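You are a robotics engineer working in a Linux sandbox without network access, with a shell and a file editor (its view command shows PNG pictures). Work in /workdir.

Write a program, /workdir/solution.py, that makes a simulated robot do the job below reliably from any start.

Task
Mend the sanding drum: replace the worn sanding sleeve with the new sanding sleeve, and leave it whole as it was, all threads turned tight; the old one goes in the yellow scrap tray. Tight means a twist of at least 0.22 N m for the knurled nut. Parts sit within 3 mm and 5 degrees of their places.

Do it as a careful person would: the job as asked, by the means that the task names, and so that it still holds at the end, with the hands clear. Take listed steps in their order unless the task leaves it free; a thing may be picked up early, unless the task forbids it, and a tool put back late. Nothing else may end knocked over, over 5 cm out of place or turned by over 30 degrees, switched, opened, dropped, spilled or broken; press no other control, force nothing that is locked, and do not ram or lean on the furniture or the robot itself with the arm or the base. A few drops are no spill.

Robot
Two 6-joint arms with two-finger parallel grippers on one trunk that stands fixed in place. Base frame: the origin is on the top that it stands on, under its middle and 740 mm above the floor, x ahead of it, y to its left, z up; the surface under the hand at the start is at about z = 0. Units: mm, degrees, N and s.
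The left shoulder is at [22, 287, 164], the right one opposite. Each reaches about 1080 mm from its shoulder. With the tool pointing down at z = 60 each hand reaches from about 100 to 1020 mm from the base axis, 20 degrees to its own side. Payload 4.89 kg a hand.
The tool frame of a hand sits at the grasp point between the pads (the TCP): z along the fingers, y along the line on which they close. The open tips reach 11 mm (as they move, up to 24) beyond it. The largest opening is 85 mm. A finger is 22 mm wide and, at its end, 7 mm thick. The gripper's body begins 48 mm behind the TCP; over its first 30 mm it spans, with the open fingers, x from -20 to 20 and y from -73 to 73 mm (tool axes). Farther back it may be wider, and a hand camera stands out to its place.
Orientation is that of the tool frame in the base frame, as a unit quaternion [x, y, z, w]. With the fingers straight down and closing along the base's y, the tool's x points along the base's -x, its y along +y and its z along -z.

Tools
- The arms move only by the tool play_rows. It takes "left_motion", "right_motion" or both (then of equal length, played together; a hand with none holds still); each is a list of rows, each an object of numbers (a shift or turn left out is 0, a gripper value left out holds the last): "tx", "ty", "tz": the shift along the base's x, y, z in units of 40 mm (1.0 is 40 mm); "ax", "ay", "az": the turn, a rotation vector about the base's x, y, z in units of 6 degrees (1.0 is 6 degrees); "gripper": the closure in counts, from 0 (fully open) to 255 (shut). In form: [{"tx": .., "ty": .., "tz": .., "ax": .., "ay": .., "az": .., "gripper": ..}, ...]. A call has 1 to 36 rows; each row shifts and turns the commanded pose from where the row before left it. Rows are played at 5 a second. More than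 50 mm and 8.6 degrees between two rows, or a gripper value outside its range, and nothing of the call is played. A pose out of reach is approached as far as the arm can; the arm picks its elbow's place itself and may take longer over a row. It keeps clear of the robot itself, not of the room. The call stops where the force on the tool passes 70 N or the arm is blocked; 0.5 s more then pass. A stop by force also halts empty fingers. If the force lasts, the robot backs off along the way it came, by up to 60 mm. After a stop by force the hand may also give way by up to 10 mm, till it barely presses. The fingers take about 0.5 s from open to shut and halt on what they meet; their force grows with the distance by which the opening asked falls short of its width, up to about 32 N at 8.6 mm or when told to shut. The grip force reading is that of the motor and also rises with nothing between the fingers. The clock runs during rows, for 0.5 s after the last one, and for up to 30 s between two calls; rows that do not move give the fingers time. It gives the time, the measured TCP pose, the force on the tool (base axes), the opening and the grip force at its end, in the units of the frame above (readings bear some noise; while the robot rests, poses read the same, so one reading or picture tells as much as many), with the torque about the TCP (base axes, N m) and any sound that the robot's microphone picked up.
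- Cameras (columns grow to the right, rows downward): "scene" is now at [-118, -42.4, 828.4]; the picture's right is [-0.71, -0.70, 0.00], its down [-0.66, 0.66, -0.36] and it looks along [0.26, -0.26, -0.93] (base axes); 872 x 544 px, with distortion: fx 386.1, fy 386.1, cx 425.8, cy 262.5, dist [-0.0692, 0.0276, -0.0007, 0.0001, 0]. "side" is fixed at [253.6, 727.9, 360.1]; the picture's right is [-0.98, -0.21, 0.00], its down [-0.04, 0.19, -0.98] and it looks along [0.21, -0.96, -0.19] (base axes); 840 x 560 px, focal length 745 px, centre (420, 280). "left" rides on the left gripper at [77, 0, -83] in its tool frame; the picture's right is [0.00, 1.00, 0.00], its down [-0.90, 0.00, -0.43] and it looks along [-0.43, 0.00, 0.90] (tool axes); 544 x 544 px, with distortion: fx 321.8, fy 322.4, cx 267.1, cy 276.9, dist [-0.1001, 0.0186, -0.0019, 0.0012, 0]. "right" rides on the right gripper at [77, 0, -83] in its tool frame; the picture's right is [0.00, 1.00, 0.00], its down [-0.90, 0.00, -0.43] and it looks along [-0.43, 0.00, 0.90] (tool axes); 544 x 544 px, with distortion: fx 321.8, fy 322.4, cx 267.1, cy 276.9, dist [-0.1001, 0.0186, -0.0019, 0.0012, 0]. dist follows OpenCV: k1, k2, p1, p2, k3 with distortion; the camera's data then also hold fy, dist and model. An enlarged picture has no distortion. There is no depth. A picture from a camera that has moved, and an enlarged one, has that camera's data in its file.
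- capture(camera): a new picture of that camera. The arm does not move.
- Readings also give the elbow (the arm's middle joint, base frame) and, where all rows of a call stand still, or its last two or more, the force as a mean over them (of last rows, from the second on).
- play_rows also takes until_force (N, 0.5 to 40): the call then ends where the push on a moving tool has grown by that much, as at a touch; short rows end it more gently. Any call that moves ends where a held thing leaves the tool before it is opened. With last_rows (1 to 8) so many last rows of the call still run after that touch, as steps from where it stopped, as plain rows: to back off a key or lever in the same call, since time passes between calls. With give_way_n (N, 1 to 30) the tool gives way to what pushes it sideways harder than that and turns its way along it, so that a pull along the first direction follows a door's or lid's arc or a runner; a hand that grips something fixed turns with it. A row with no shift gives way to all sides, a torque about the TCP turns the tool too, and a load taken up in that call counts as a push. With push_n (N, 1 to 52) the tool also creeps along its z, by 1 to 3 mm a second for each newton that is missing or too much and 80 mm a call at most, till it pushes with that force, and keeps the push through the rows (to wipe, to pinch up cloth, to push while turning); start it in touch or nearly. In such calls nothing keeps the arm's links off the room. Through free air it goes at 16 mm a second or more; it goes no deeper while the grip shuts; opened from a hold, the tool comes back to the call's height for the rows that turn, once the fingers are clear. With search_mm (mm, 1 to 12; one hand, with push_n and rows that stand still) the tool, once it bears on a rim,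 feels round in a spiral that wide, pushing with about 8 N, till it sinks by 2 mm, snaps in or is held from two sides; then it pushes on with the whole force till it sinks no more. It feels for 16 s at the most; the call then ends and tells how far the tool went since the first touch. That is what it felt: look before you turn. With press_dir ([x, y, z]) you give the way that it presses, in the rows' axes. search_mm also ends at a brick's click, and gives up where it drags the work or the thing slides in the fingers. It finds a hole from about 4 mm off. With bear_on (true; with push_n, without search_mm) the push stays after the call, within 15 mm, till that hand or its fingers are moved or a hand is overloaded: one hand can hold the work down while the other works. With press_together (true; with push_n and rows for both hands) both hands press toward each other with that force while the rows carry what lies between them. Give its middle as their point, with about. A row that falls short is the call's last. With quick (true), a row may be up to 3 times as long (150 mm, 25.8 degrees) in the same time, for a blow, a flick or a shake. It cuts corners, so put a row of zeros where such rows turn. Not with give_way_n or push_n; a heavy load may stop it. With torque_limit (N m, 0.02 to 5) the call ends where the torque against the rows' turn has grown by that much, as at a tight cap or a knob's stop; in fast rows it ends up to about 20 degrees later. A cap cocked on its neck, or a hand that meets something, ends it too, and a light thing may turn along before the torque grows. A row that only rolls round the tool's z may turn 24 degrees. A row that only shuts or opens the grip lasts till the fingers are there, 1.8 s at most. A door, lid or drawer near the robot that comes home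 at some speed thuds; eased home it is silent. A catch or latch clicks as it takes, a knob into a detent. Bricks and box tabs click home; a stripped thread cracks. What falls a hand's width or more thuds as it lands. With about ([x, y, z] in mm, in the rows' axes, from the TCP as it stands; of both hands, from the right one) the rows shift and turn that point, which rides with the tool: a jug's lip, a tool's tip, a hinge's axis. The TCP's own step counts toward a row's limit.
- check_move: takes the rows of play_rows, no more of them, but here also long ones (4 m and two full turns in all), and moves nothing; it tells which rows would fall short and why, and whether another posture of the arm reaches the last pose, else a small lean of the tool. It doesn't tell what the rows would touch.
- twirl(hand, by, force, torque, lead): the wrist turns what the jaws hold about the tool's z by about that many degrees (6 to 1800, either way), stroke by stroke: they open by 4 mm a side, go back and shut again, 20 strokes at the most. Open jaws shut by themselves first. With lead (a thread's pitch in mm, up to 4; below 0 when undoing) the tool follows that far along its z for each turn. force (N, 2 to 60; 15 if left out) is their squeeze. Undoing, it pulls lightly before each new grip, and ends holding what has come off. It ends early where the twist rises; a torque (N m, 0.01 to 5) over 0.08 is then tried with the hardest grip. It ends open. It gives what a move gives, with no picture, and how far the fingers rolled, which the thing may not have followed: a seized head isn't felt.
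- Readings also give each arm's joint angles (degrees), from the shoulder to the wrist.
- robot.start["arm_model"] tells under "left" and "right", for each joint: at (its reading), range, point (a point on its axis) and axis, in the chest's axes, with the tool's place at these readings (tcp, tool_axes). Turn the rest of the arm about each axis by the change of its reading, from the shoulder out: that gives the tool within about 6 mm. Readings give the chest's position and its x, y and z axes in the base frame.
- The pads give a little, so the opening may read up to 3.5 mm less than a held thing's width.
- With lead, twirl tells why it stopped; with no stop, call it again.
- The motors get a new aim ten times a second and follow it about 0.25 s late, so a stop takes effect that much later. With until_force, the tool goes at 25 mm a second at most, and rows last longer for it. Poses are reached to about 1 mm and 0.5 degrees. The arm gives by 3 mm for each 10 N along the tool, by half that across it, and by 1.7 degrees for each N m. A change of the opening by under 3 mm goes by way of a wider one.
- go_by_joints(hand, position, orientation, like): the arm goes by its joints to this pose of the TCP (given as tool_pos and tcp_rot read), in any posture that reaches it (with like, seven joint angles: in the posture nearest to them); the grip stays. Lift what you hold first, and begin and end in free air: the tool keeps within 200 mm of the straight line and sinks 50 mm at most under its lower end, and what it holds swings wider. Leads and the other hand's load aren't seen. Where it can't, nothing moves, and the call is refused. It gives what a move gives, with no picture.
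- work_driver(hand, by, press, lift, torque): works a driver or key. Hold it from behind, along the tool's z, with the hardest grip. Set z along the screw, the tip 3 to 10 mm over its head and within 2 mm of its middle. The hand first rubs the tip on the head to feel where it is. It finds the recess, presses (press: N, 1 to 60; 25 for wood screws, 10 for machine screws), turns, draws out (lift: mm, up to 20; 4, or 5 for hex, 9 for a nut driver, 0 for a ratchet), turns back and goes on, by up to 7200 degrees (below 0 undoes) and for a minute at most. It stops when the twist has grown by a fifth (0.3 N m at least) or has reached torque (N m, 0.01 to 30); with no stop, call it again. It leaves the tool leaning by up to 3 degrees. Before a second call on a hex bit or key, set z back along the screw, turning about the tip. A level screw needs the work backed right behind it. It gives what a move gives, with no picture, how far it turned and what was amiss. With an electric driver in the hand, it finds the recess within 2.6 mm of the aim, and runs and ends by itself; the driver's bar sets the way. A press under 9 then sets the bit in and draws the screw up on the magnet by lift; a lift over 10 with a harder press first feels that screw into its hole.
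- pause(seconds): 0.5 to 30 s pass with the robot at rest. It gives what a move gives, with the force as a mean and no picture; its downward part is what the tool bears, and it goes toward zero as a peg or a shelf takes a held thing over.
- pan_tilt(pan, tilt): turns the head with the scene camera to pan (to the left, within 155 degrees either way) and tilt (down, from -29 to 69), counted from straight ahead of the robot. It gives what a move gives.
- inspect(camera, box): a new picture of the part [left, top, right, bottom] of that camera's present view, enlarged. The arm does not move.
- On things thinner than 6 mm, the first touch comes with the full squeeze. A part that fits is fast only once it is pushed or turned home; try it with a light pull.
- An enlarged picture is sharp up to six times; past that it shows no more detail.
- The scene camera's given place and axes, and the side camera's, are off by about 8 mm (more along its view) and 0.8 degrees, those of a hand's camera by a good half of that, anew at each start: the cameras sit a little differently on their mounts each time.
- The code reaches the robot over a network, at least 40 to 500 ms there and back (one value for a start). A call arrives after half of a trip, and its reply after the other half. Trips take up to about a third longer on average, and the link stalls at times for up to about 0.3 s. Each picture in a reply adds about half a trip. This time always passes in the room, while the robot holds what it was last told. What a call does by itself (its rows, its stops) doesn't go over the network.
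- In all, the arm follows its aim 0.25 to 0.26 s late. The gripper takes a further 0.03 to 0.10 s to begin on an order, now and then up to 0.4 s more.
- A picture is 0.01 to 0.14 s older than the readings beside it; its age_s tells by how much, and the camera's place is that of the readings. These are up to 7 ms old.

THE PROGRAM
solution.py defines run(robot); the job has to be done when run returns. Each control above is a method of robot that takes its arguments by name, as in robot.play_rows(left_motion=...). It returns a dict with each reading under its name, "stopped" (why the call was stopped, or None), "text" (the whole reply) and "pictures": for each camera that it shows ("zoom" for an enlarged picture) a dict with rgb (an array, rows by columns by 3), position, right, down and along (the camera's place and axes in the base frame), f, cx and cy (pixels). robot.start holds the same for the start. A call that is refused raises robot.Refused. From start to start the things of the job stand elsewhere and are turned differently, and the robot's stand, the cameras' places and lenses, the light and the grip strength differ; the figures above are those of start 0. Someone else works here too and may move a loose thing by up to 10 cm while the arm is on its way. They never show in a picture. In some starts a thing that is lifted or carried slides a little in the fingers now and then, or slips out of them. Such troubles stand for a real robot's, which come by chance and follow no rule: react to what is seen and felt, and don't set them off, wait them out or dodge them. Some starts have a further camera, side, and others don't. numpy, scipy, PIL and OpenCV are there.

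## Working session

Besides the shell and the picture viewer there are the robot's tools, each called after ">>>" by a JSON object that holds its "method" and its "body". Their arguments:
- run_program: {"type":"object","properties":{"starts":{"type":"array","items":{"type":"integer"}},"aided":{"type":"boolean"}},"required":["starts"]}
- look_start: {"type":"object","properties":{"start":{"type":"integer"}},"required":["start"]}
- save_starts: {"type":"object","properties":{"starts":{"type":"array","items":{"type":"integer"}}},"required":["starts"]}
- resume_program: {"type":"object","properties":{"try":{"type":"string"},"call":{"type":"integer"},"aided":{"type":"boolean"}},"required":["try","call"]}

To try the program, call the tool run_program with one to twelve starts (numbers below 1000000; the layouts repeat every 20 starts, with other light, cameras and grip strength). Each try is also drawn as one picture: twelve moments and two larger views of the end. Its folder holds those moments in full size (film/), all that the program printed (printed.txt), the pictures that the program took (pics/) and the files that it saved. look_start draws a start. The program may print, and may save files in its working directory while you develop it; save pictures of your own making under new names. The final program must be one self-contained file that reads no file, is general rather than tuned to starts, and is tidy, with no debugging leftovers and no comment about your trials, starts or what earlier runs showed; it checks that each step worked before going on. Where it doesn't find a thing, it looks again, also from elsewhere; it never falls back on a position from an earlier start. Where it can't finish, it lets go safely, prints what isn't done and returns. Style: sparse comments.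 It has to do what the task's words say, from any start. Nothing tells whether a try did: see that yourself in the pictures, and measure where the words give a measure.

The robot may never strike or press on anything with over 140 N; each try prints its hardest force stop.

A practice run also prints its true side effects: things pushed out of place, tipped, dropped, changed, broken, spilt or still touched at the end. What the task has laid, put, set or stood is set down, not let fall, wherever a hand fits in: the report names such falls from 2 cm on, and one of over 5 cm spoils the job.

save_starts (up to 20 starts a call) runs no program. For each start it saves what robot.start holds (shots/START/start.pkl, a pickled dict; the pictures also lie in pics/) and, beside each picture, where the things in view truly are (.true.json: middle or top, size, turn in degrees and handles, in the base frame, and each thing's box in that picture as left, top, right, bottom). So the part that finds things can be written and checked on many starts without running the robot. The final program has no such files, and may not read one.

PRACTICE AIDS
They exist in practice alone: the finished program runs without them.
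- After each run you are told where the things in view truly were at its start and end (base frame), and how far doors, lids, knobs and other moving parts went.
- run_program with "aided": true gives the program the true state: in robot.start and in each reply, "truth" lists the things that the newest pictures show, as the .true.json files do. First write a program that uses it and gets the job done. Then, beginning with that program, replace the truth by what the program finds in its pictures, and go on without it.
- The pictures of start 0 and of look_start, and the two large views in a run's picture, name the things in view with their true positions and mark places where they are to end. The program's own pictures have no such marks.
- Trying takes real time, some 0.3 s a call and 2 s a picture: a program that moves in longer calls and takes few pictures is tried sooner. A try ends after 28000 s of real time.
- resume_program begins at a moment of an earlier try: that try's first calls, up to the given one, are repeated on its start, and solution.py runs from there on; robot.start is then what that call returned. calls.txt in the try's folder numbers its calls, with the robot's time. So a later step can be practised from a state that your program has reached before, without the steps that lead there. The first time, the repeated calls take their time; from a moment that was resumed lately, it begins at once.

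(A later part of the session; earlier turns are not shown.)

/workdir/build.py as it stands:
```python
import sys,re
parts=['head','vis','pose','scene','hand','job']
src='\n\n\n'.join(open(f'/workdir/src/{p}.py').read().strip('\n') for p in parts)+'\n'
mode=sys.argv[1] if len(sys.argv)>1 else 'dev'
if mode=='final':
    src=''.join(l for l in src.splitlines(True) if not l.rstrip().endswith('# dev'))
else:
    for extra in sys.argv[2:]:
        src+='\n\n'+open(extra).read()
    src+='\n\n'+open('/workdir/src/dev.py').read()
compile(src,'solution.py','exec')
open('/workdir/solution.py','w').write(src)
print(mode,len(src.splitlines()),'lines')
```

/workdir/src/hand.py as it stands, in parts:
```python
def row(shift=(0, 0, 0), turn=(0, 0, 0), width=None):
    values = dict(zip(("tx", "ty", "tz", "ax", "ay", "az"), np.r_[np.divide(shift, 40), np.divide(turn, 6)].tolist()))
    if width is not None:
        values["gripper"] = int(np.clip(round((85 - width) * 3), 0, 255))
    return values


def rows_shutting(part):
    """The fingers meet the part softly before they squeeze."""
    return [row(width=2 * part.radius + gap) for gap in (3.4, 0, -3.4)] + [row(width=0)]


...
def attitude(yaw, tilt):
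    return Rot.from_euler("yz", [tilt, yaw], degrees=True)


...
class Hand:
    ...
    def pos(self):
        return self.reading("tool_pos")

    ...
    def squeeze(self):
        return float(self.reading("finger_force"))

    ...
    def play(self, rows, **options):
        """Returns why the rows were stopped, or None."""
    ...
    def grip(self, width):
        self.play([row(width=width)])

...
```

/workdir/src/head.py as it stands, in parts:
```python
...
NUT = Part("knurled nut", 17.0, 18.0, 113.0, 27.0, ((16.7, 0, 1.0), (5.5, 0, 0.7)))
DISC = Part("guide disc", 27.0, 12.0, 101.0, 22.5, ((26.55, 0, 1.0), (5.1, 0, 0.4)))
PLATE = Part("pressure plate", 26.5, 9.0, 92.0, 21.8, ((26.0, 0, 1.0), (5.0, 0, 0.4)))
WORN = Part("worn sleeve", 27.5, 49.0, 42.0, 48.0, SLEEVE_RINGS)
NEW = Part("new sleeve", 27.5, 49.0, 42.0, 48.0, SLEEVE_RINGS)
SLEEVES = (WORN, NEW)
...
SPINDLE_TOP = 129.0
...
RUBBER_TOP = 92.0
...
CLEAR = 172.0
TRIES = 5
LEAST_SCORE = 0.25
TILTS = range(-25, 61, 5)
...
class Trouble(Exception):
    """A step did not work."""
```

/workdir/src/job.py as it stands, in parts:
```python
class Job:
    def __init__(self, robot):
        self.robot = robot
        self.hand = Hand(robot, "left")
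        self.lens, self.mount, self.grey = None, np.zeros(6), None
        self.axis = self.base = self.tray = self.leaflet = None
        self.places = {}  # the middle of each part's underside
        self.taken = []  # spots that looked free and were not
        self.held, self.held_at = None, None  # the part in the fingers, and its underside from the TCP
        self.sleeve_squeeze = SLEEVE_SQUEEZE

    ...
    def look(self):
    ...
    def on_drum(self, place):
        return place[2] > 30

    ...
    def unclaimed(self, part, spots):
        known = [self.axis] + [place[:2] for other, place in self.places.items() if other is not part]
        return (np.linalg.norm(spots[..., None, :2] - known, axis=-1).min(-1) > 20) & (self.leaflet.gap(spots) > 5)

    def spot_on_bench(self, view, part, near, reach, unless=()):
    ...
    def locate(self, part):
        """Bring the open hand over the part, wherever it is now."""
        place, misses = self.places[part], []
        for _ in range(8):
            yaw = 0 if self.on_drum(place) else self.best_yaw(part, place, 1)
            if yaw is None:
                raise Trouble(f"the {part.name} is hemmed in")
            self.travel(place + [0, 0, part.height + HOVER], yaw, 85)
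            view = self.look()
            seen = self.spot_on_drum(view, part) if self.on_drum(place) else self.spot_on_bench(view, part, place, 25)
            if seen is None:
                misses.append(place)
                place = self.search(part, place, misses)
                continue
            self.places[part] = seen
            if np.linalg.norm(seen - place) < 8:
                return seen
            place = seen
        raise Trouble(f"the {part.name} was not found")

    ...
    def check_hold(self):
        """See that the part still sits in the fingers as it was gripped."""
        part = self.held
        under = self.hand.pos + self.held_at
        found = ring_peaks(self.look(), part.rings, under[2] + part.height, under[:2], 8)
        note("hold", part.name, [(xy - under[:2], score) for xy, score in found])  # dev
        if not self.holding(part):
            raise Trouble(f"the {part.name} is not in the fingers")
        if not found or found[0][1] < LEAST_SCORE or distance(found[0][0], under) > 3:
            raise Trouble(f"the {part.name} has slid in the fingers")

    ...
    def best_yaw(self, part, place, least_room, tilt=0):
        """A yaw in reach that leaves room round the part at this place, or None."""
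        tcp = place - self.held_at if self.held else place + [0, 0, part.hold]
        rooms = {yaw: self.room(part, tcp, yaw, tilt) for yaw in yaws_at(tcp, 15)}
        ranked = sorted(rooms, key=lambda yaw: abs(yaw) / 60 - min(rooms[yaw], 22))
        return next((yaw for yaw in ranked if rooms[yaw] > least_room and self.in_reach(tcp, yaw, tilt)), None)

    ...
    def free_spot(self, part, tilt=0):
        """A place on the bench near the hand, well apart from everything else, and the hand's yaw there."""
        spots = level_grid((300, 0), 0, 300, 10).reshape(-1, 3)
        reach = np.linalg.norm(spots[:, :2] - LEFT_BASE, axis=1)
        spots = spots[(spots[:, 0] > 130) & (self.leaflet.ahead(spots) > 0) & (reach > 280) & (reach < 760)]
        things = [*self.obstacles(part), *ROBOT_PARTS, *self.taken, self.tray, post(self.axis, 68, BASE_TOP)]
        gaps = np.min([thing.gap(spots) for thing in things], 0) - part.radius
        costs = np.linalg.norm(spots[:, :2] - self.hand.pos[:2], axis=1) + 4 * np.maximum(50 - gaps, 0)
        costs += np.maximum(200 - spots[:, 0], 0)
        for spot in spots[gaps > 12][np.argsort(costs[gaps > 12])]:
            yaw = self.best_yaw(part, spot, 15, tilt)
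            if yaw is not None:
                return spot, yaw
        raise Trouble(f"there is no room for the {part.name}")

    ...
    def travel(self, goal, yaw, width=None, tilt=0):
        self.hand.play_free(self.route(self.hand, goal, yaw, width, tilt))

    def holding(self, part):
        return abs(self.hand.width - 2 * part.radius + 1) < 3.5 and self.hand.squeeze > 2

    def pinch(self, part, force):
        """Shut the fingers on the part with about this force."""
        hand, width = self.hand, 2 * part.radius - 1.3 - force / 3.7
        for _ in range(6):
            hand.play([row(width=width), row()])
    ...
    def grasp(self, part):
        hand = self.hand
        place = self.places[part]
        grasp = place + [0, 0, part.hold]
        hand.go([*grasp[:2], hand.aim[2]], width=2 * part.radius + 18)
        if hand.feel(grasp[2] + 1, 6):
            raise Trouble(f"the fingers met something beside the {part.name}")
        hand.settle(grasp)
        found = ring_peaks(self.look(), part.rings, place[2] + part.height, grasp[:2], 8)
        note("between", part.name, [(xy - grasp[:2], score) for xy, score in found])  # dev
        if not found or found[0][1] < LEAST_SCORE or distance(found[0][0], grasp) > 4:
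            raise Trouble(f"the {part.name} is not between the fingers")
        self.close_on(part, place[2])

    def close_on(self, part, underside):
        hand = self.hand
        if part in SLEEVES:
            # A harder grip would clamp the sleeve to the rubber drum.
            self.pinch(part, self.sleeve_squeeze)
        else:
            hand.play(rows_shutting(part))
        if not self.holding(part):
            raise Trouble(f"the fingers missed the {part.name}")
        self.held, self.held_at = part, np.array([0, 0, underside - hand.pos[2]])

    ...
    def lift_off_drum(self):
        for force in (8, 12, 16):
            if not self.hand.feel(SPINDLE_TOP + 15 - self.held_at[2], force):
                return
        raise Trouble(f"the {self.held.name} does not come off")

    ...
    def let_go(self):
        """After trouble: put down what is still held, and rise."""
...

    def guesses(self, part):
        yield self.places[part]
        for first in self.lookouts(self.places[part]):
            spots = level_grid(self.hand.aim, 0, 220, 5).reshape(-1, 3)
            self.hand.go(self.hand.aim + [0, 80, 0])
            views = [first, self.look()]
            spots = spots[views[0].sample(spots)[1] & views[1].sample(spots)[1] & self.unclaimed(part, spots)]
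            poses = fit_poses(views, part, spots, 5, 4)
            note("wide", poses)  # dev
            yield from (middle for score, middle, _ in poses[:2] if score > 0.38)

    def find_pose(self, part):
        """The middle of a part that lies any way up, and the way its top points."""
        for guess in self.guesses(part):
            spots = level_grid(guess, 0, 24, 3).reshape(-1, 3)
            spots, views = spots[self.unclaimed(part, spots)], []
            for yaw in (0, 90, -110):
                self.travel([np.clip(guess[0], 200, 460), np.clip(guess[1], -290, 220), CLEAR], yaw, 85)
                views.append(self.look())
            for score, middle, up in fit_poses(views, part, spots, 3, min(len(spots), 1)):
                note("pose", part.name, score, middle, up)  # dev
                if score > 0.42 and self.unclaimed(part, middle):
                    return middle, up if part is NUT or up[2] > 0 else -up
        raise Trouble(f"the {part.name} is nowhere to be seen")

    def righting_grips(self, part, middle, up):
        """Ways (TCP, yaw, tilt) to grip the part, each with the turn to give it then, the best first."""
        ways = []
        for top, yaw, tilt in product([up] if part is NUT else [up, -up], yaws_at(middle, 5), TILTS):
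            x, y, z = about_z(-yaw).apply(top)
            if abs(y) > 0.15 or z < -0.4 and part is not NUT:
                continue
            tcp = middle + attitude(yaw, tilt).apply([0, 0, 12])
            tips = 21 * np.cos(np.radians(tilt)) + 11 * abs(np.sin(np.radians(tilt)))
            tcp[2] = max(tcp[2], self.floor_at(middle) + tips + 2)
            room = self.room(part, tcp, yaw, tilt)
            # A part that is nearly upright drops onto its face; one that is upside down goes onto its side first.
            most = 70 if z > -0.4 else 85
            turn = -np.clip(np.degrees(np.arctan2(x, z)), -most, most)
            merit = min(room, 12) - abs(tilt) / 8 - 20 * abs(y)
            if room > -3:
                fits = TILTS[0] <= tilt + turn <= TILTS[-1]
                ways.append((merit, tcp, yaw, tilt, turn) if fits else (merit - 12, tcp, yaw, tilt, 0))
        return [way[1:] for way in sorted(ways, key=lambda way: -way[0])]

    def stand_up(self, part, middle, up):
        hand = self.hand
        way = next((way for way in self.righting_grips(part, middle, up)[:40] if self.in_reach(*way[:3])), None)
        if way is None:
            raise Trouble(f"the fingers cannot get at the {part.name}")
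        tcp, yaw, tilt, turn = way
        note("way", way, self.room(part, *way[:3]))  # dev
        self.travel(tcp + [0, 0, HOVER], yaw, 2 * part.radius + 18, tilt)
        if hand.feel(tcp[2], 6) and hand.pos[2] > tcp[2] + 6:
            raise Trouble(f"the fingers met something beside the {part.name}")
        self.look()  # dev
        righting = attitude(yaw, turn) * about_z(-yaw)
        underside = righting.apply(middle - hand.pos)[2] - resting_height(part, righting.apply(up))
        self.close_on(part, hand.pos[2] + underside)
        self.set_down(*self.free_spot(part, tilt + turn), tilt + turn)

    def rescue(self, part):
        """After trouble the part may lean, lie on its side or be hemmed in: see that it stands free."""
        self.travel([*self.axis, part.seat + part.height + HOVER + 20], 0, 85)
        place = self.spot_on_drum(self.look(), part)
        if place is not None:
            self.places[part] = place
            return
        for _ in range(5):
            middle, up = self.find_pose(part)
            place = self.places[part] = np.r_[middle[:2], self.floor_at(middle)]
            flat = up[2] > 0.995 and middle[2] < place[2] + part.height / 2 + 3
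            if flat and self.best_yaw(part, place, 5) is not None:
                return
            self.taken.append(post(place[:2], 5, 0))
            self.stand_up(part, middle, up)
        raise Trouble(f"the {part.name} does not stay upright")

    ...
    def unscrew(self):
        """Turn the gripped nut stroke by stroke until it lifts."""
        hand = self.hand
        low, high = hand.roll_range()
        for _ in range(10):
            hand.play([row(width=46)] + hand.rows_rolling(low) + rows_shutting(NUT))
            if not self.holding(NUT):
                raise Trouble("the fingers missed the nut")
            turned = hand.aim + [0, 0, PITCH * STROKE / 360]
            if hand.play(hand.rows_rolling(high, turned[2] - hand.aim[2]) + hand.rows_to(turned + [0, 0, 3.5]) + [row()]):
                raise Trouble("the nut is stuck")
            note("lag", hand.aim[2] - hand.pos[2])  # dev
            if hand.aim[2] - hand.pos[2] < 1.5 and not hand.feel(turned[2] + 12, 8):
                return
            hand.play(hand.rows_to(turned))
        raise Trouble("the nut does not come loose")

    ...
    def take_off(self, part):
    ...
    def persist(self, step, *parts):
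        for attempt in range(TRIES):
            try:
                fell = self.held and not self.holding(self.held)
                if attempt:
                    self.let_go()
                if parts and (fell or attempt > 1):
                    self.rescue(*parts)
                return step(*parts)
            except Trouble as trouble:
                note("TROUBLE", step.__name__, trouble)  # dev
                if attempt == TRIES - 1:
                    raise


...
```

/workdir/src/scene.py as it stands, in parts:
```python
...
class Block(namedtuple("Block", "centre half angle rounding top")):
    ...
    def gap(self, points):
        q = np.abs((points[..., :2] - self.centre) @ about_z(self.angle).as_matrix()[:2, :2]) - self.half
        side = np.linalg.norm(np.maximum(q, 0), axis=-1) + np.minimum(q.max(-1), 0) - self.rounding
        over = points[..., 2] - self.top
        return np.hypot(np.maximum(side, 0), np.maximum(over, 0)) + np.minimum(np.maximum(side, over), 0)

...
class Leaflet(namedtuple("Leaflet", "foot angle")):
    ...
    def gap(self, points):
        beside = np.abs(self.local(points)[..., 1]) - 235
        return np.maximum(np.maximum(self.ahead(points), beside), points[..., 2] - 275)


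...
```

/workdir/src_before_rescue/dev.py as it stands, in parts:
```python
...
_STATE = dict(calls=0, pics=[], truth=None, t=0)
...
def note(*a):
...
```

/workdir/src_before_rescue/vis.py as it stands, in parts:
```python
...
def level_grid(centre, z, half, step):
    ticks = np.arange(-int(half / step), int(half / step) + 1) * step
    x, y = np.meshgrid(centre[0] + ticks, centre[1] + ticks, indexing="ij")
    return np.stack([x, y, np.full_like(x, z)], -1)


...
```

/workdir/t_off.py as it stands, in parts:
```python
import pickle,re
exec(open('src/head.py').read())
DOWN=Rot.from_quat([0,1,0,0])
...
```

```bash
cd /workdir; cp -r src src_before_ends; python3 - <<'E'
import re
def sub(path, pairs):
    s=open(path).read()
    for a,b in pairs:
        assert s.count(a)>=1,(path,a)
        s=s.replace(a,b)
    open(path,'w').write(s)
sub('src/hand.py',[('''def rows_shutting(part):
    """The fingers meet the part softly before they squeeze."""
    return [row(width=2 * part.radius + gap) for gap in (3.4, 0, -3.4)] + [row(width=0)]''',
'''def rows_shutting(span):
    """The fingers meet a thing this wide softly before they squeeze."""
    return [row(width=span + gap) for gap in (3.4, 0, -3.4)] + [row(width=0)]''')])
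sub('src/head.py',[('TRIES = 5','TRIES = 6')])
sub('src/job.py',[
('''        self.held, self.held_at = None, None  # the part in the fingers, and its underside from the TCP
''','''        self.held = self.held_at = self.span = None  # the part in the fingers, its underside from the TCP, its width
'''),
('rows_shutting(NUT)','rows_shutting(self.span)'),
('''    def holding(self, part):
        return abs(self.hand.width - 2 * part.radius + 1) < 3.5 and self.hand.squeeze > 2

    def pinch(self, part, force):
        """Shut the fingers on the part with about this force."""
        hand, width = self.hand, 2 * part.radius - 1.3 - force / 3.7
''','''    def holding(self):
        return abs(self.hand.width - self.span + 1) < 3.5 and self.hand.squeeze > 2

    def pinch(self, force):
        """Shut the fingers with about this force."""
        hand, width = self.hand, self.span - 1.3 - force / 3.7
'''),
('self.holding(part)','self.holding()'),('self.holding(NUT)','self.holding()'),('self.holding(self.held)','self.holding()'),
('self.close_on(part, place[2])','self.close_on(part, place[2], 2 * part.radius)'),
('''    def close_on(self, part, underside):
        hand = self.hand
''','''    def close_on(self, part, underside, span):
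        hand, self.span = self.hand, span
'''),
('self.pinch(part, self.sleeve_squeeze)','self.pinch(self.sleeve_squeeze)'),
('hand.play(rows_shutting(part))','hand.play(rows_shutting(span))'),
('''            if yaw is None:
                raise Trouble(f"the {part.name} is hemmed in")
''','''            if yaw is None:
                self.places[part] = place
                place = self.rescue(part)
                continue
'''),
('for spot in spots[gaps > 12][np.argsort(costs[gaps > 12])]:','for spot in spots[gaps > 12][np.argsort(costs[gaps > 12])[:300]]:'),
('''        return (np.linalg.norm(spots[..., None, :2] - known, axis=-1).min(-1) > 20) & (self.leaflet.gap(spots) > 5)
''','''        apart = np.linalg.norm(spots[..., None, :2] - known, axis=-1).min(-1) > 20
        return (apart & (self.leaflet.gap(spots) > 5)) | (spots[..., 2] > 60)
'''),
('''    def guesses(self, part):
        yield self.places[part]
''','''    def guesses(self, part):
        """Places near which the part may touch what bears it."""
        yield np.r_[self.places[part][:2], 0]
        if part in SLEEVES:
            yield np.r_[self.axis, RUBBER_TOP - 12]
'''),
('yield from (middle for score, middle, _ in poses[:2] if score > 0.38)','yield from (middle * [1, 1, 0] for score, middle, _ in poses[:2] if score > 0.38)'),
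('spots = level_grid(guess, 0, 24, 3).reshape(-1, 3)','spots = level_grid(guess, guess[2], 24, 3).reshape(-1, 3)'),
('''                self.travel([np.clip(guess[0], 200, 460), np.clip(guess[1], -290, 220), CLEAR], yaw, 85)''',
'''                self.travel([np.clip(guess[0], 200, 460), np.clip(guess[1], -290, 220), CLEAR + guess[2] / 2], yaw, 85)'''),
('''        """Ways (TCP, yaw, tilt) to grip the part, each with the turn to give it then, the best first."""''',
'''        """Ways to grip the part (TCP, yaw, tilt, width), each with the turn to give it then, the best first."""'''),
('''            if abs(y) > 0.15 or z < -0.4 and part is not NUT:
                continue
            tcp = middle + attitude(yaw, tilt).apply([0, 0, 12])
''','''            by_ends = abs(y) > 0.99
            if abs(y) > 0.15 and not by_ends or z < -0.4 and part is not NUT:
                continue
            tcp = middle + attitude(yaw, tilt).apply([0, 0, part.radius if by_ends else 12])
'''),
('''            merit = min(room, 12) - abs(tilt) / 8 - 20 * abs(y)
            if room > -3:
                fits = TILTS[0] <= tilt + turn <= TILTS[-1]
                ways.append((merit, tcp, yaw, tilt, turn) if fits else (merit - 12, tcp, yaw, tilt, 0))
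''','''            merit = min(room, 12) - abs(tilt) / 8 - 20 * abs(y * np.hypot(x, z))
            if by_ends or not TILTS[0] <= tilt + turn <= TILTS[-1]:
                merit, turn = merit - 12, 0
            if room > -3:
                ways.append((merit, tcp, yaw, tilt, part.height if by_ends else 2 * part.radius, turn))
'''),
('tcp, yaw, tilt, turn = way','tcp, yaw, tilt, span, turn = way'),
('self.close_on(part, hand.pos[2] + underside)','self.close_on(part, hand.pos[2] + underside, span)'),
('''        """After trouble the part may lean, lie on its side or be hemmed in: see that it stands free."""''',
'''        """The part may lean, lie on its side or be hemmed in: see that it stands free, and return its place."""'''),
('''            self.places[part] = place
            return
''','''            self.places[part] = place
            return place
'''),
('''            if flat and self.best_yaw(part, place, 5) is not None:
                return
''','''            if flat and self.best_yaw(part, place, 5) is not None:
                return place
'''),
])
E
diff src_before_ends/job.py src/job.py | grep -c '^[<>]'; grep -n "def fit_poses" -A3 src/pose.py; cat drops.py | head -40
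```

```text
84
43:def fit_poses(views, part, spots, step, count):
44-    """The best poses (score, middle, way of the top) of a part that rests any way up near one of these spots."""
45-    fields = [np.pad(edge_field(view.rgb)[1:-1, 1:-1], 1) for view in views]
46-    random = np.random.default_rng(0)
from lib import *
import re
TN = {NUT.name: "knurled nut", DISC.name: "guide disc", PLATE.name: "pressure plate", WORN.name: "worn sanding sleeve", NEW.name: "new sanding sleeve"}
P={p.name:p for p in (NUT,DISC,PLATE,WORN,NEW)}
def drops(pat='runs/021_*'):
    out=[]
    for run in sorted(glob.glob(pat)):
        V=views(run)
        for l in open(run+'/log.txt'):
            m=re.match(r'DROP (\w+ \w+) .* to \[(.*?)\] (\S+) (\S+) pic (\d+) (\d+)',l)
            if m:
                n0,n1=int(m[5]),int(m[6])
                close=[v for v in V[n1:n1+2] if abs(v['tcp'][2]-172)<9 and 'drop' in v['where'][-2:]+v['where']]
                out.append(dict(run=run,part=P[m[1]],c=np.array(m[2].split(),float),yaw=float(m[3]),tilt=float(m[4]),far=V[n0:n1],close=close))
    return out
if __name__=='__main__':
    D=[d for d in drops() if 2<d['tilt']<178]
    files=[]
    for d in D:
        print(d['run'],d['part'].name,d['c'],d['yaw'],d['tilt'],len(d['far']),len(d['close']))
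    print(' '.join(d['close'][0]['file'] for d in D if d['close']))
```

```bash
cd /workdir; cp exp.py exp_slips.py; cat > exp.py <<'E'
TN = {NUT.name: "knurled nut", DISC.name: "guide disc", PLATE.name: "pressure plate", WORN.name: "worn sanding sleeve", NEW.name: "new sanding sleeve"}
def true_of(part):
    t = next((t for t in _STATE["truth"] or [] if t["name"] == TN[part.name]), None)
    return t and (t["centre"], t["tilt"])
_grips = Job.righting_grips
_X = dict(ends=False)
def righting_grips(self, part, middle, up):
    ways = _grips(self, part, middle, up)
    if _X["ends"] and abs(up[2]) < 0.2:
        _X["ends"] = False
        note("ENDS")
        return [w for w in ways if w[3] == part.height]
    return ways
Job.righting_grips = righting_grips
def run(robot):
    job = Job(robot)
    rng = np.random.default_rng(int(abs(robot.start["left_tool_pos"][0]) * 1000))
    hand = job.hand
    for step, *a in [(job.park_right_arm,), (job.survey,), (job.measure_drum,), (job.take_off, NUT), (job.take_off, DISC), (job.take_off, PLATE)]:
        job.persist(step, *a)
    out = []
    for n, d in enumerate((4, 9, 14, 19, 26)):
        part = WORN if n % 2 else NEW
        if n == 0:
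            job.persist(job.take_off, WORN)
        try:
            job.locate(part); job.grasp(part)
            if job.on_drum(job.places[part]):
                job.lift_off_drum()
            a = rng.uniform(0, 6.28)
            job.travel(np.r_[job.axis + d * np.array([np.cos(a), np.sin(a)]), SPINDLE_TOP + 14] - job.held_at, 0)
            hand.grip(66)
            job.let_go()
            job.look()
            before = true_of(part)
            note("DROP", part.name, d, before)
            _X["ends"] = True
            job.rescue(part)
            job.locate(part)
            note("RESCUED", job.places[part], true_of(part))
            if job.on_drum(job.places[part]):
                job.take_off(part)
            out.append(f"{d}:z{before and before[0][2]:.0f}/t{before and before[1]:.0f} ok" if before else f"{d}: ok")
        except Trouble as e:
            note("FAILED", e)
            out.append(f"{d}: FAIL {e}")
            break
    print(out)
E
python3 build.py dev exp.py
```

```text
dev 1236 lines
```

>>> {"method": "run_program", "body": {"starts": [0,2,6,8,13,17], "aided": true}}

```text
start 0: the program ran to its end; ended at 831 s after 363 calls; force stops 0; side effects: none; picture: runs/025_start0/film.png
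truly, at the start (base frame, mm): new sanding sleeve middle [213.0, -61.0, 25.0], turned 165.0 degrees; pressure plate middle [250.0, 32.0, 97.0], turned -90.0 degrees; guide disc middle [250.0, 32.0, 107.0], turned -90.0 degrees; knurled nut middle [250.0, 32.0, 122.0], turned -90.0 degrees; worn sanding sleeve middle [250.0, 32.0, 67.0], turned -90.0 degrees; drum scrap top [270.0, -268.0, 4.0], turned -90.0 degrees; leaflet middle [441.0, -13.0, 133.0], turned -91.0 degrees; yellow scrap tray middle [270.0, -268.0, 15.0], turned -90.0 degrees
truly, at the end (base frame, mm): rubber drum middle [250.0, 32.0, 67.0], turned -83.0 degrees; new sanding sleeve middle [136.0, 73.0, 25.0], turned 103.0 degrees; pressure plate middle [278.0, -120.0, 5.0], turned -135.0 degrees; guide disc middle [282.0, 170.0, 6.0], turned -90.0 degrees; knurled nut middle [197.0, 160.0, 9.0], turned -58.0 degrees; worn sanding sleeve middle [196.0, -139.0, 25.0], turned 99.0 degrees; drum scrap top [270.0, -268.0, 4.0], turned -90.0 degrees; leaflet middle [441.0, -13.0, 133.0], turned -91.0 degrees; yellow scrap tray middle [270.0, -268.0, 15.0], turned -90.0 degrees
['4:z108/t26 ok', '9:z109/t25 ok', '14:z109/t26 ok', '19:z116/t2 ok', '26:z25/t180 ok']
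t 829.8 calls 363

start 2: the program ran to its end; ended at 642 s after 289 calls; force stops 0; side effects: none; picture: runs/025_start2/film.png
truly, at the start (base frame, mm): new sanding sleeve middle [390.0, -116.0, 25.0], turned -114.0 degrees; pressure plate middle [350.0, 32.0, 97.0], turned -90.0 degrees; guide disc middle [350.0, 32.0, 107.0], turned -90.0 degrees; knurled nut middle [350.0, 32.0, 122.0], turned -90.0 degrees; worn sanding sleeve middle [350.0, 32.0, 67.0], turned -90.0 degrees; drum scrap top [370.0, -268.0, 4.0], turned -90.0 degrees; leaflet middle [577.0, -2.0, 133.0], turned -88.0 degrees; yellow scrap tray middle [370.0, -268.0, 15.0], turned -90.0 degrees
truly, at the end (base frame, mm): rubber drum middle [350.0, 32.0, 67.0], turned -90.0 degrees; new sanding sleeve middle [390.0, -107.0, 25.0], turned -144.0 degrees; pressure plate middle [230.0, -51.0, 5.0], turned -90.0 degrees; guide disc middle [280.0, 161.0, 6.0], turned -90.0 degrees; knurled nut middle [218.0, 70.0, 9.0], turned -74.0 degrees; worn sanding sleeve middle [344.0, 20.0, 108.0], turned -88.0 degrees; drum scrap top [370.0, -268.0, 4.0], turned -90.0 degrees; leaflet middle [577.0, -2.0, 133.0], turned -88.0 degrees; yellow scrap tray middle [370.0, -268.0, 15.0], turned -90.0 degrees
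['4:z107/t27 ok', '9: FAIL the worn sleeve is nowhere to be seen']
t 641.6 calls 289

start 6: the program ran to its end; ended at 500 s after 229 calls; force stops 0; side effects: none; picture: runs/025_start6/film.png
truly, at the start (base frame, mm): new sanding sleeve middle [306.0, -83.0, 25.0], turned -76.0 degrees; pressure plate middle [300.0, 82.0, 97.0], turned -90.0 degrees; guide disc middle [300.0, 82.0, 107.0], turned -90.0 degrees; knurled nut middle [300.0, 82.0, 122.0], turned -90.0 degrees; worn sanding sleeve middle [300.0, 82.0, 67.0], turned -90.0 degrees; drum scrap top [320.0, -218.0, 4.0], turned -90.0 degrees; leaflet middle [492.0, 117.0, 133.0], turned -90.0 degrees; yellow scrap tray middle [320.0, -218.0, 15.0], turned -90.0 degrees
truly, at the end (base frame, mm): rubber drum middle [300.0, 82.0, 67.0], turned -90.0 degrees; new sanding sleeve middle [290.0, 73.0, 107.0], turned -74.0 degrees; pressure plate middle [190.0, 170.0, 5.0], turned -90.0 degrees; guide disc middle [300.0, 230.0, 6.0], turned -90.0 degrees; knurled nut middle [200.0, -10.0, 9.0], turned -42.0 degrees; worn sanding sleeve middle [159.0, 70.0, 25.0], turned -120.0 degrees; drum scrap top [320.0, -218.0, 4.0], turned -90.0 degrees; leaflet middle [492.0, 117.0, 133.0], turned -90.0 degrees; yellow scrap tray middle [320.0, -218.0, 15.0], turned -90.0 degrees
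['4: FAIL the new sleeve is nowhere to be seen']
t 499.4 calls 229

start 8: the program ran to its end; ended at 656 s after 423 calls; force stops 0; side effects: drum sleeve is still touched; picture: runs/025_start8/film.png
truly, at the start (base frame, mm): new sanding sleeve middle [188.0, -118.0, 25.0], turned 101.0 degrees; pressure plate middle [200.0, 32.0, 97.0], turned -90.0 degrees; guide disc middle [200.0, 32.0, 107.0], turned -90.0 degrees; knurled nut middle [200.0, 32.0, 122.0], turned -90.0 degrees; worn sanding sleeve middle [200.0, 32.0, 67.0], turned -90.0 degrees; drum scrap top [220.0, -268.0, 4.0], turned -90.0 degrees; leaflet middle [437.0, 140.0, 133.0], turned -96.0 degrees
truly, at the end (base frame, mm): rubber drum middle [200.0, 32.0, 67.0], turned -90.0 degrees; new sanding sleeve middle [213.0, 35.0, 108.0], turned 33.0 degrees; pressure plate middle [263.0, -69.0, 5.0], turned -110.0 degrees; guide disc middle [172.0, 161.0, 6.0], turned -90.0 degrees; knurled nut middle [249.0, 160.0, 9.0], turned -50.0 degrees; worn sanding sleeve middle [216.0, -132.0, 25.0], turned 52.0 degrees; drum scrap top [220.0, -268.0, 4.0], turned -90.0 degrees; leaflet middle [437.0, 140.0, 133.0], turned -96.0 degrees; yellow scrap tray middle [220.0, -268.0, 15.0], turned -90.0 degrees
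['4:z108/t28 ok', '9:z108/t27 ok', '14: FAIL there is no room for the new sleeve']
t 648.8 calls 423

start 13: the program ran to its end; ended at 354 s after 152 calls; force stops 0; side effects: none; picture: runs/025_start13/film.png
truly, at the start (base frame, mm): new sanding sleeve middle [303.0, -31.0, 25.0], turned -86.0 degrees; pressure plate middle [350.0, 82.0, 97.0], turned -90.0 degrees; guide disc middle [350.0, 82.0, 107.0], turned -90.0 degrees; knurled nut middle [350.0, 82.0, 122.0], turned -90.0 degrees; worn sanding sleeve middle [350.0, 82.0, 67.0], turned -90.0 degrees; drum scrap top [370.0, -218.0, 4.0], turned -90.0 degrees; leaflet middle [583.0, 63.0, 133.0], turned -89.0 degrees; yellow scrap tray middle [370.0, -218.0, 15.0], turned -90.0 degrees
truly, at the end (base frame, mm): rubber drum middle [350.0, 82.0, 67.0], turned -91.0 degrees; new sanding sleeve middle [217.0, 2.0, 25.0], turned -42.0 degrees; pressure plate middle [402.0, 221.0, 5.0], turned -90.0 degrees; guide disc middle [279.0, 209.0, 6.0], turned -90.0 degrees; knurled nut middle [221.0, 120.0, 9.0], turned -75.0 degrees; worn sanding sleeve middle [399.0, -61.0, 25.0], turned -90.0 degrees; yellow scrap tray middle [370.0, -218.0, 15.0], turned -90.0 degrees; leaflet middle [583.0, 63.0, 133.0], turned -89.0 degrees
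['4: FAIL the part slipped out of the fingers']
t 354.0 calls 152

start 17: the program ran to its end; ended at 564 s after 269 calls; force stops 0; side effects: none; picture: runs/025_start17/film.png
truly, at the start (base frame, mm): new sanding sleeve middle [429.0, 120.0, 25.0], turned -93.0 degrees; pressure plate middle [350.0, 82.0, 97.0], turned -90.0 degrees; guide disc middle [350.0, 82.0, 107.0], turned -90.0 degrees; knurled nut middle [350.0, 82.0, 122.0], turned -90.0 degrees; worn sanding sleeve middle [350.0, 82.0, 67.0], turned -90.0 degrees; drum scrap top [285.0, -152.0, 4.0], turned 2.0 degrees; leaflet middle [598.0, 137.0, 133.0], turned -89.0 degrees; yellow scrap tray middle [285.0, -152.0, 15.0], turned 2.0 degrees
truly, at the end (base frame, mm): rubber drum middle [350.0, 82.0, 67.0], turned -90.0 degrees; new sanding sleeve middle [393.0, 208.0, 25.0], turned -30.0 degrees; pressure plate middle [279.0, 210.0, 5.0], turned -90.0 degrees; guide disc middle [210.0, 120.0, 6.0], turned -90.0 degrees; knurled nut middle [230.0, 20.0, 9.0], turned -74.0 degrees; worn sanding sleeve middle [360.0, 73.0, 108.0], turned -93.0 degrees; drum scrap top [285.0, -152.0, 4.0], turned 2.0 degrees; yellow scrap tray middle [285.0, -152.0, 15.0], turned 2.0 degrees; leaflet middle [598.0, 137.0, 133.0], turned -89.0 degrees
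['4:z108/t28 ok', '9: FAIL the worn sleeve is nowhere to be seen']
t 563.5 calls 269
```

```bash
cd /workdir; for s in 0 2 6 8 13 17; do echo == $s; grep -E "^(DROP|RESCUED|FAILED|pose|way|ENDS|TROUBLE)" runs/025_start$s/log.txt | cut -c1-170 | head -24; done
```

```text
== 0
DROP new sleeve 4 [[254.00 44.00 108.00] 26]
pose new sleeve 0.26 [249.98 9.41 30.09] [-0.08 0.26 0.96]
pose new sleeve 0.45 [253.34 42.98 111.87] [0.17 0.39 0.90]
way [[253.34 42.98 123.87] -130 0 55.00 24.21] -1.61
pose new sleeve 0.61 [161.27 -89.63 24.75] [0.01 0.02 1.00]
RESCUED [161.75 -88.66 0.00] [[161.00 -89.00 25.00] 0]
DROP worn sleeve 9 [[238.00 23.00 109.00] 25]
pose worn sleeve 0.19 [260.25 10.66 38.70] [-0.12 0.41 0.90]
pose worn sleeve 0.57 [238.31 23.22 111.72] [-0.34 -0.24 0.91]
way [[240.85 25.01 123.31] 35 15 55.00 24.57] 0.32
pose worn sleeve 0.58 [134.12 98.77 25.53] [-0.02 -0.03 1.00]
RESCUED [133.62 98.05 0.00] [[133.00 98.00 25.00] 0]
DROP new sleeve 14 [[236.00 34.00 109.00] 26]
pose new sleeve 0.23 [258.04 55.08 43.33] [-0.15 -0.48 0.87]
pose new sleeve 0.53 [236.26 34.29 112.05] [-0.43 0.06 0.90]
way [[241.26 33.41 122.93] -10 25 55.00 25.88] 1.34
pose new sleeve 0.62 [170.98 -58.42 25.29] [0.01 0.00 1.00]
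RESCUED [171.48 -57.39 0.00] [[171.00 -58.00 25.00] 0]
DROP worn sleeve 19 [[268.00 22.00 116.00] 2]
pose worn sleeve 0.20 [241.05 -2.14 34.47] [-0.91 0.38 0.17]
pose worn sleeve 0.52 [267.91 22.48 116.32] [0.03 -0.03 1.00]
way [[265.53 24.48 127.92] -40 -15 55.00 -2.19] 6.12
pose worn sleeve 0.55 [195.97 -139.47 25.13] [0.01 -0.00 1.00]
RESCUED [197.00 -139.93 0.00] [[196.00 -139.00 25.00] 0]
== 2
DROP new sleeve 4 [[362.00 38.00 107.00] 27]
pose new sleeve 0.23 [343.07 3.78 32.63] [0.94 0.02 -0.34]
pose new sleeve 0.43 [361.61 37.11 111.82] [0.37 0.20 0.91]
way [[357.22 34.57 122.70] -150 25 55.00 24.82] 0.47
pose new sleeve 0.60 [389.85 -107.27 24.93] [0.01 0.01 1.00]
RESCUED [390.36 -107.26 0.00] [[390.00 -107.00 25.00] 0]
DROP worn sleeve 9 [[344.00 20.00 108.00] 27]
pose worn sleeve 0.24 [356.23 49.37 33.52] [-0.16 -0.43 0.89]
pose worn sleeve 0.39 [342.38 18.99 110.98] [-0.12 -0.35 0.93]
pose worn sleeve 0.48 [386.70 -105.02 26.97] [0.15 -0.10 0.98]
pose worn sleeve 0.17 [274.81 156.04 29.77] [-0.28 0.11 0.95]
pose worn sleeve 0.46 [385.95 -106.37 27.17] [0.18 -0.03 0.98]
pose worn sleeve 0.15 [265.31 156.70 24.43] [0.05 0.02 1.00]
pose worn sleeve 0.46 [386.45 -109.97 27.58] [0.17 0.12 0.98]
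pose worn sleeve 0.16 [220.97 -51.58 28.46] [-0.16 0.15 0.98]
pose worn sleeve 0.47 [386.83 -108.98 27.46] [0.15 0.10 0.98]
pose worn sleeve 0.24 [349.10 1.79 26.69] [1.00 0.05 -0.00]
pose worn sleeve 0.50 [388.63 -110.29 26.30] [0.07 0.13 0.99]
pose worn sleeve 0.17 [266.06 156.16 24.85] [0.08 0.04 1.00]
pose worn sleeve 0.15 [266.41 158.45 24.09] [0.03 -0.04 1.00]
pose worn sleeve 0.21 [363.21 34.48 31.28] [-0.30 -0.10 0.95]
FAILED the worn sleeve is nowhere to be seen
== 6
DROP new sleeve 4 [[290.00 73.00 107.00] 27]
pose new sleeve 0.26 [293.17 110.50 29.96] [0.98 -0.05 -0.18]
pose new sleeve 0.41 [291.07 74.07 111.96] [-0.30 -0.31 0.90]
pose new sleeve 0.41 [163.18 72.72 28.54] [-0.19 -0.13 0.97]
pose new sleeve 0.21 [292.58 230.77 32.46] [-0.36 -0.02 0.93]
pose new sleeve 0.37 [164.64 73.33 30.16] [-0.28 -0.12 0.95]
pose new sleeve 0.21 [289.82 104.93 36.22] [0.26 -0.44 0.86]
pose new sleeve 0.43 [160.30 74.66 27.27] [-0.05 -0.18 0.98]
pose new sleeve 0.20 [295.79 105.06 37.19] [0.17 -0.45 0.87]
pose new sleeve 0.22 [338.32 -198.99 35.25] [0.97 0.10 0.24]
pose new sleeve 0.17 [288.84 227.32 30.10] [-0.12 0.13 0.98]
pose new sleeve 0.34 [159.32 76.56 29.03] [-0.05 -0.26 0.96]
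pose new sleeve 0.19 [301.12 109.86 27.78] [1.00 -0.00 -0.04]
FAILED the new sleeve is nowhere to be seen
== 8
DROP new sleeve 4 [[208.00 43.00 108.00] 28]
pose new sleeve 0.24 [193.13 7.25 34.10] [0.12 0.39 0.91]
pose new sleeve 0.49 [207.56 43.68 111.99] [0.23 0.37 0.90]
way [[205.03 39.29 122.87] -120 25 55.00 25.65] 1.07
pose new sleeve 0.66 [212.81 -72.27 30.39] [-0.18 -0.02 0.98]
way [[212.81 -72.27 42.39] 40 0 55.00 8.64] 12.54
pose new sleeve 0.65 [146.47 -118.94 25.76] [0.01 -0.00 1.00]
RESCUED [147.08 -119.25 0.00] [[147.00 -119.00 25.00] 0]
DROP worn sleeve 9 [[213.00 34.00 108.00] 27]
pose worn sleeve 0.24 [188.53 7.09 32.51] [0.32 0.30 0.90]
pose worn sleeve 0.45 [213.20 33.85 112.02] [0.43 0.04 0.90]
way [[208.15 33.41 122.90] -175 25 55.00 25.78] 0.98
pose worn sleeve 0.52 [257.58 211.32 25.30] [-0.11 0.01 0.99]
way [[257.58 211.32 37.30] -135 0 55.00 -3.99] 14.58
pose worn sleeve 0.55 [291.63 257.22 26.08] [-0.01 0.11 0.99]
way [[291.63 257.22 38.08] -85 0 55.00 6.50] 12.51
pose worn sleeve 0.55 [215.41 -132.51 25.54] [0.01 0.01 1.00]
RESCUED [216.24 -132.95 0.00] [[216.00 -132.00 25.00] 0]
DROP new sleeve 14 [[213.00 36.00 108.00] 27]
pose new sleeve 0.20 [195.51 6.87 30.05] [0.01 0.31 0.95]
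pose new sleeve 0.48 [212.12 35.87 111.96] [0.42 0.11 0.90]
way [[207.22 34.55 122.84] -165 25 55.00 25.53] 0.27
FAILED there is no room for the new sleeve
== 13
DROP new sleeve 4 [[342.00 93.00 108.00] 28]
pose new sleeve 0.19 [365.81 111.46 32.19] [-0.23 -0.23 0.95]
pose new sleeve 0.43 [342.09 93.29 111.96] [-0.26 0.35 0.90]
way [[345.00 89.14 122.84] -55 25 55.00 25.54] 0.84
FAILED the part slipped out of the fingers
== 17
DROP new sleeve 4 [[337.00 80.00 108.00] 28]
pose new sleeve 0.20 [358.55 62.33 33.18] [-0.15 0.50 0.86]
pose new sleeve 0.44 [336.14 79.65 112.16] [-0.44 -0.08 0.90]
way [[341.14 80.53 123.04] 10 25 55.00 26.23] 1.57
pose new sleeve 0.61 [393.64 208.11 24.11] [-0.00 0.00 1.00]
RESCUED [393.37 208.43 0.00] [[393.00 208.00 25.00] 0]
DROP worn sleeve 9 [[360.00 73.00 108.00] 27]
pose worn sleeve 0.19 [362.66 103.44 37.06] [-0.02 -0.42 0.91]
pose worn sleeve 0.36 [359.82 72.68 111.81] [0.29 -0.30 0.91]
pose worn sleeve 0.36 [396.17 202.13 29.89] [-0.12 0.29 0.95]
pose worn sleeve 0.16 [196.66 117.63 23.53] [0.02 -0.03 1.00]
pose worn sleeve 0.36 [393.38 200.05 30.67] [-0.01 0.35 0.93]
pose worn sleeve 0.39 [393.44 201.81 29.93] [-0.03 0.29 0.96]
pose worn sleeve 0.30 [248.16 -179.26 27.36] [1.00 0.07 -0.07]
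pose worn sleeve 0.39 [392.52 201.74 29.33] [0.04 0.28 0.96]
pose worn sleeve 0.15 [272.81 210.69 28.04] [-0.19 -0.08 0.98]
pose worn sleeve 0.42 [391.04 203.07 28.74] [0.09 0.22 0.97]
pose worn sleeve 0.15 [210.33 105.51 25.61] [-0.01 -0.12 0.99]
FAILED the worn sleeve is nowhere to be seen
```

```bash
cd /workdir; grep -n -A16 "way \[\[207.22" runs/025_start8/log.txt | cut -c1-260; grep -c ^check runs/025_start8/log.txt; echo; grep -A22 "^way" runs/025_start13/log.txt | cut -c1-260 | sed 's/pressure=.*//'
```

```text
497:way [[207.22 34.55 122.84] -165 25 55.00 25.53] 0.27
498-  #405 play_ left_mo=13 t=641.3 p=207.6 32.9 183.2 e=0.1 24.8 -164.9 F=-0.1 -1.0 0.3 Mz=0.03 w=73.1 ff=0.0  
499-  #406 play_ left_mo=17 until_f=6 t=645.3 p=207.2 33.5 122.1 e=0.1 24.7 -164.9 F=-0.7 0.3 -0.7 Mz=-0.02 w=73.1 ff=0.1  
500-PIC 85 rubber=[200,32,67]/-89/0 new=[213,36,108]/34/27 pressure=[263,-69,5]/-110/0 guide=[172,161,6]/-90/0 knurled=[249,160,9]/-50/0 worn=[216,-132,25]/52/0 yellow=[220,-268,15]/-90/0
501-  #408 play_ left_mo=2 t=646.8 p=207.1 33.9 122.6 e=0.1 24.8 -164.9 F=-0.1 3.1 1.8 Mz=-0.01 w=54.3 ff=12.8  
502-  #409 play_ left_mo=2 t=647.8 p=207.1 33.9 122.6 e=0.1 24.8 -164.9 F=-0.5 3.8 2.2 Mz=-0.03 w=54.3 ff=12.7  
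503-  #410 play_ left_mo=2 t=648.8 p=207.1 33.9 122.7 e=0.1 24.8 -164.9 F=-0.7 -0.1 0.0 Mz=0.01 w=54.3 ff=8.9  
504-check left hand would fall short: row 4, 5 (row 4: the arm would meet the robot's body; short by 1.0 mm and 16.0 degrees; no clear posture reaches the last pose from here; it does with the tool turned by [4
505-check left hand would fall short: row 5, 6 (row 5: the arm would meet the robot's body; short by 0.0 mm and 16.0 degrees; no clear posture reaches the last pose from here; it does with the tool turned by [1
506-check left hand would fall short: row 5, 6 (row 5: the arm would meet the robot's body; short by 1.0 mm and 19.0 degrees; no clear posture reaches the last pose from here; it does with the tool turned by [-
507-check left hand would fall short: row 4, 5 (row 4: the arm would meet the robot's body; short by 1.0 mm and 15.0 degrees; no clear posture reaches the last pose from here; it does with the tool turned by [4
508-check left hand would fall short: row 5, 6 (row 5: the arm would meet the robot's body; short by 1.0 mm and 19.0 degrees; no clear posture reaches the last pose from here; it does with the tool turned by [1
509-check left hand would fall short: row 4, 5 (row 4: the arm would meet the robot's body; short by 0.0 mm and 13.0 degrees; no clear posture reaches the last pose from here; it does with the tool turned by [4
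510-check left hand would fall short: row 5, 6 (row 5: the arm would meet the robot's body; short by 1.0 mm and 16.0 degrees; no clear posture reaches the last pose from here; it does with the tool turned by [-
511-check left hand would fall short: row 5 (row 5: the arm would meet the robot's body; short by 64.0 mm and 0.0 degrees; another posture of the arm reaches the last pose)
512-check left hand would fall short: row 5, 6 (row 5: the arm would meet the robot's body; short by 0.0 mm and 19.0 degrees; no clear posture reaches the last pose from here; it does with the tool turned by [-
513-check left hand would fall short: row 5, 6 (row 5: the arm would meet the robot's body; short by 1.0 mm and 19.0 degrees; no clear posture reaches the last pose from here; it does with the tool turned by [7
138

way [[345.00 89.14 122.84] -55 25 55.00 25.54] 0.84
  #146 play_ left_mo=13 t=338.4 p=344.7 89.9 182.2 e=-0.0 24.6 -54.9 F=0.2 0.3 0.3 Mz=-0.01 w=72.7 ff=0.1  
  #147 play_ left_mo=17 until_f=6 t=342.8 p=344.8 88.7 121.2 e=-0.0 24.6 -54.9 F=-0.3 0.4 -0.2 Mz=0.01 w=72.7 ff=0.1  
PIC 38 rubber=[350,82,67]/-92/0 new=[342,93,108]/-89/28 
  #149 play_ left_mo=2 t=345.0 p=344.9 88.6 121.8 e=0.0 24.7 -54.9 F=0.0 0.6 1.9 Mz=0.01 w=53.8 ff=12.1  
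check every row is in reach
  #151 play_ left_mo=32 t=352.9 p=228.0 -1.0 89.1 e=0.0 50.4 -15.1 F=0.0 0.2 0.7 Mz=0.02 w=51.5 ff=0.1  
miss [-2.00 -1.00 -2.31]
  #152 play_ left_mo=17 until_f=3 t=354.0 p=228.0 -1.0 89.2 e=0.0 50.4 -15.1 F=0.3 0.1 0.4 Mz=-0.01 w=51.5 ff=0.0 stopped in row 1 (left hand): the held thing left the tool; the commanded pose is now the measured one 
FAILED the part slipped out of the fingers
```

```bash
cd /workdir; python3 - <<'E'
def sub(path, pairs):
    s=open(path).read()
    for a,b in pairs:
        assert s.count(a)==1,(path,a)
        s=s.replace(a,b)
    open(path,'w').write(s)
sub('src/job.py',[
('''            yield np.r_[self.axis, RUBBER_TOP - 12]
''','''            yield from (np.r_[self.axis, RUBBER_TOP - depth] for depth in (19, 6))
'''),
('up[2] > 0.995','up[2] > 0.99'),
('merit = min(room, 12) - abs(tilt) / 8 - 20 * abs(y * np.hypot(x, z))\n            if by_ends or not TILTS[0] <= tilt + turn <= TILTS[-1]:\n                merit, turn = merit - 12, 0\n',
 'merit = min(room, 12) - abs(tilt) / 8 - 20 * abs(y * np.hypot(x, z))\n            if by_ends or not TILTS[0] <= tilt + turn <= TILTS[-1]:\n                merit, turn = merit - 16, 0\n'),
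('ways.append((merit, tcp,','ways.append((merit - abs(tilt + turn) / 16, tcp,'),
])
s=open('exp.py').read()
s=s.replace('for n, d in enumerate((4, 9, 14, 19, 26)):','for n, d in enumerate((5, 12, 0, 0, 0, 18)):')
s=s.replace('part = WORN if n % 2 else NEW','part = NUT if n == 4 else WORN if n % 2 else NEW')
s=s.replace('''            job.travel(np.r_[job.axis + d * np.array([np.cos(a), np.sin(a)]), SPINDLE_TOP + 14] - job.held_at, 0)
            hand.grip(66)
''','''            if d:
                job.travel(np.r_[job.axis + d * np.array([np.cos(a), np.sin(a)]), SPINDLE_TOP + 14] - job.held_at, 0)
            else:
                spot, yaw = job.free_spot(part, 60)
                job.travel(spot + [0, 0, 52 if part is not NUT else 30], yaw, tilt=60)
            hand.grip(66)
''')
open('exp.py','w').write(s)
E
python3 build.py dev exp.py; sed -n '/def righting_grips/,/def stand_up/p' src/job.py
```

```text
dev 1240 lines
    def righting_grips(self, part, middle, up):
        """Ways to grip the part (TCP, yaw, tilt, width), each with the turn to give it then, the best first."""
        ways = []
        for top, yaw, tilt in product([up] if part is NUT else [up, -up], yaws_at(middle, 5), TILTS):
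            x, y, z = about_z(-yaw).apply(top)
            by_ends = abs(y) > 0.99
            if abs(y) > 0.15 and not by_ends or z < -0.4 and part is not NUT:
                continue
            tcp = middle + attitude(yaw, tilt).apply([0, 0, part.radius if by_ends else 12])
            tips = 21 * np.cos(np.radians(tilt)) + 11 * abs(np.sin(np.radians(tilt)))
            tcp[2] = max(tcp[2], self.floor_at(middle) + tips + 2)
            room = self.room(part, tcp, yaw, tilt)
            # A part that is nearly upright drops onto its face; one that is upside down goes onto its side first.
            most = 70 if z > -0.4 else 85
            turn = -np.clip(np.degrees(np.arctan2(x, z)), -most, most)
            merit = min(room, 12) - abs(tilt) / 8 - 20 * abs(y * np.hypot(x, z))
            if by_ends or not TILTS[0] <= tilt + turn <= TILTS[-1]:
                merit, turn = merit - 16, 0
            if room > -3:
                ways.append((merit - abs(tilt + turn) / 16, tcp, yaw, tilt, part.height if by_ends else 2 * part.radius, turn))
        return [way[1:] for way in sorted(ways, key=lambda way: -way[0])]

    def stand_up(self, part, middle, up):
```

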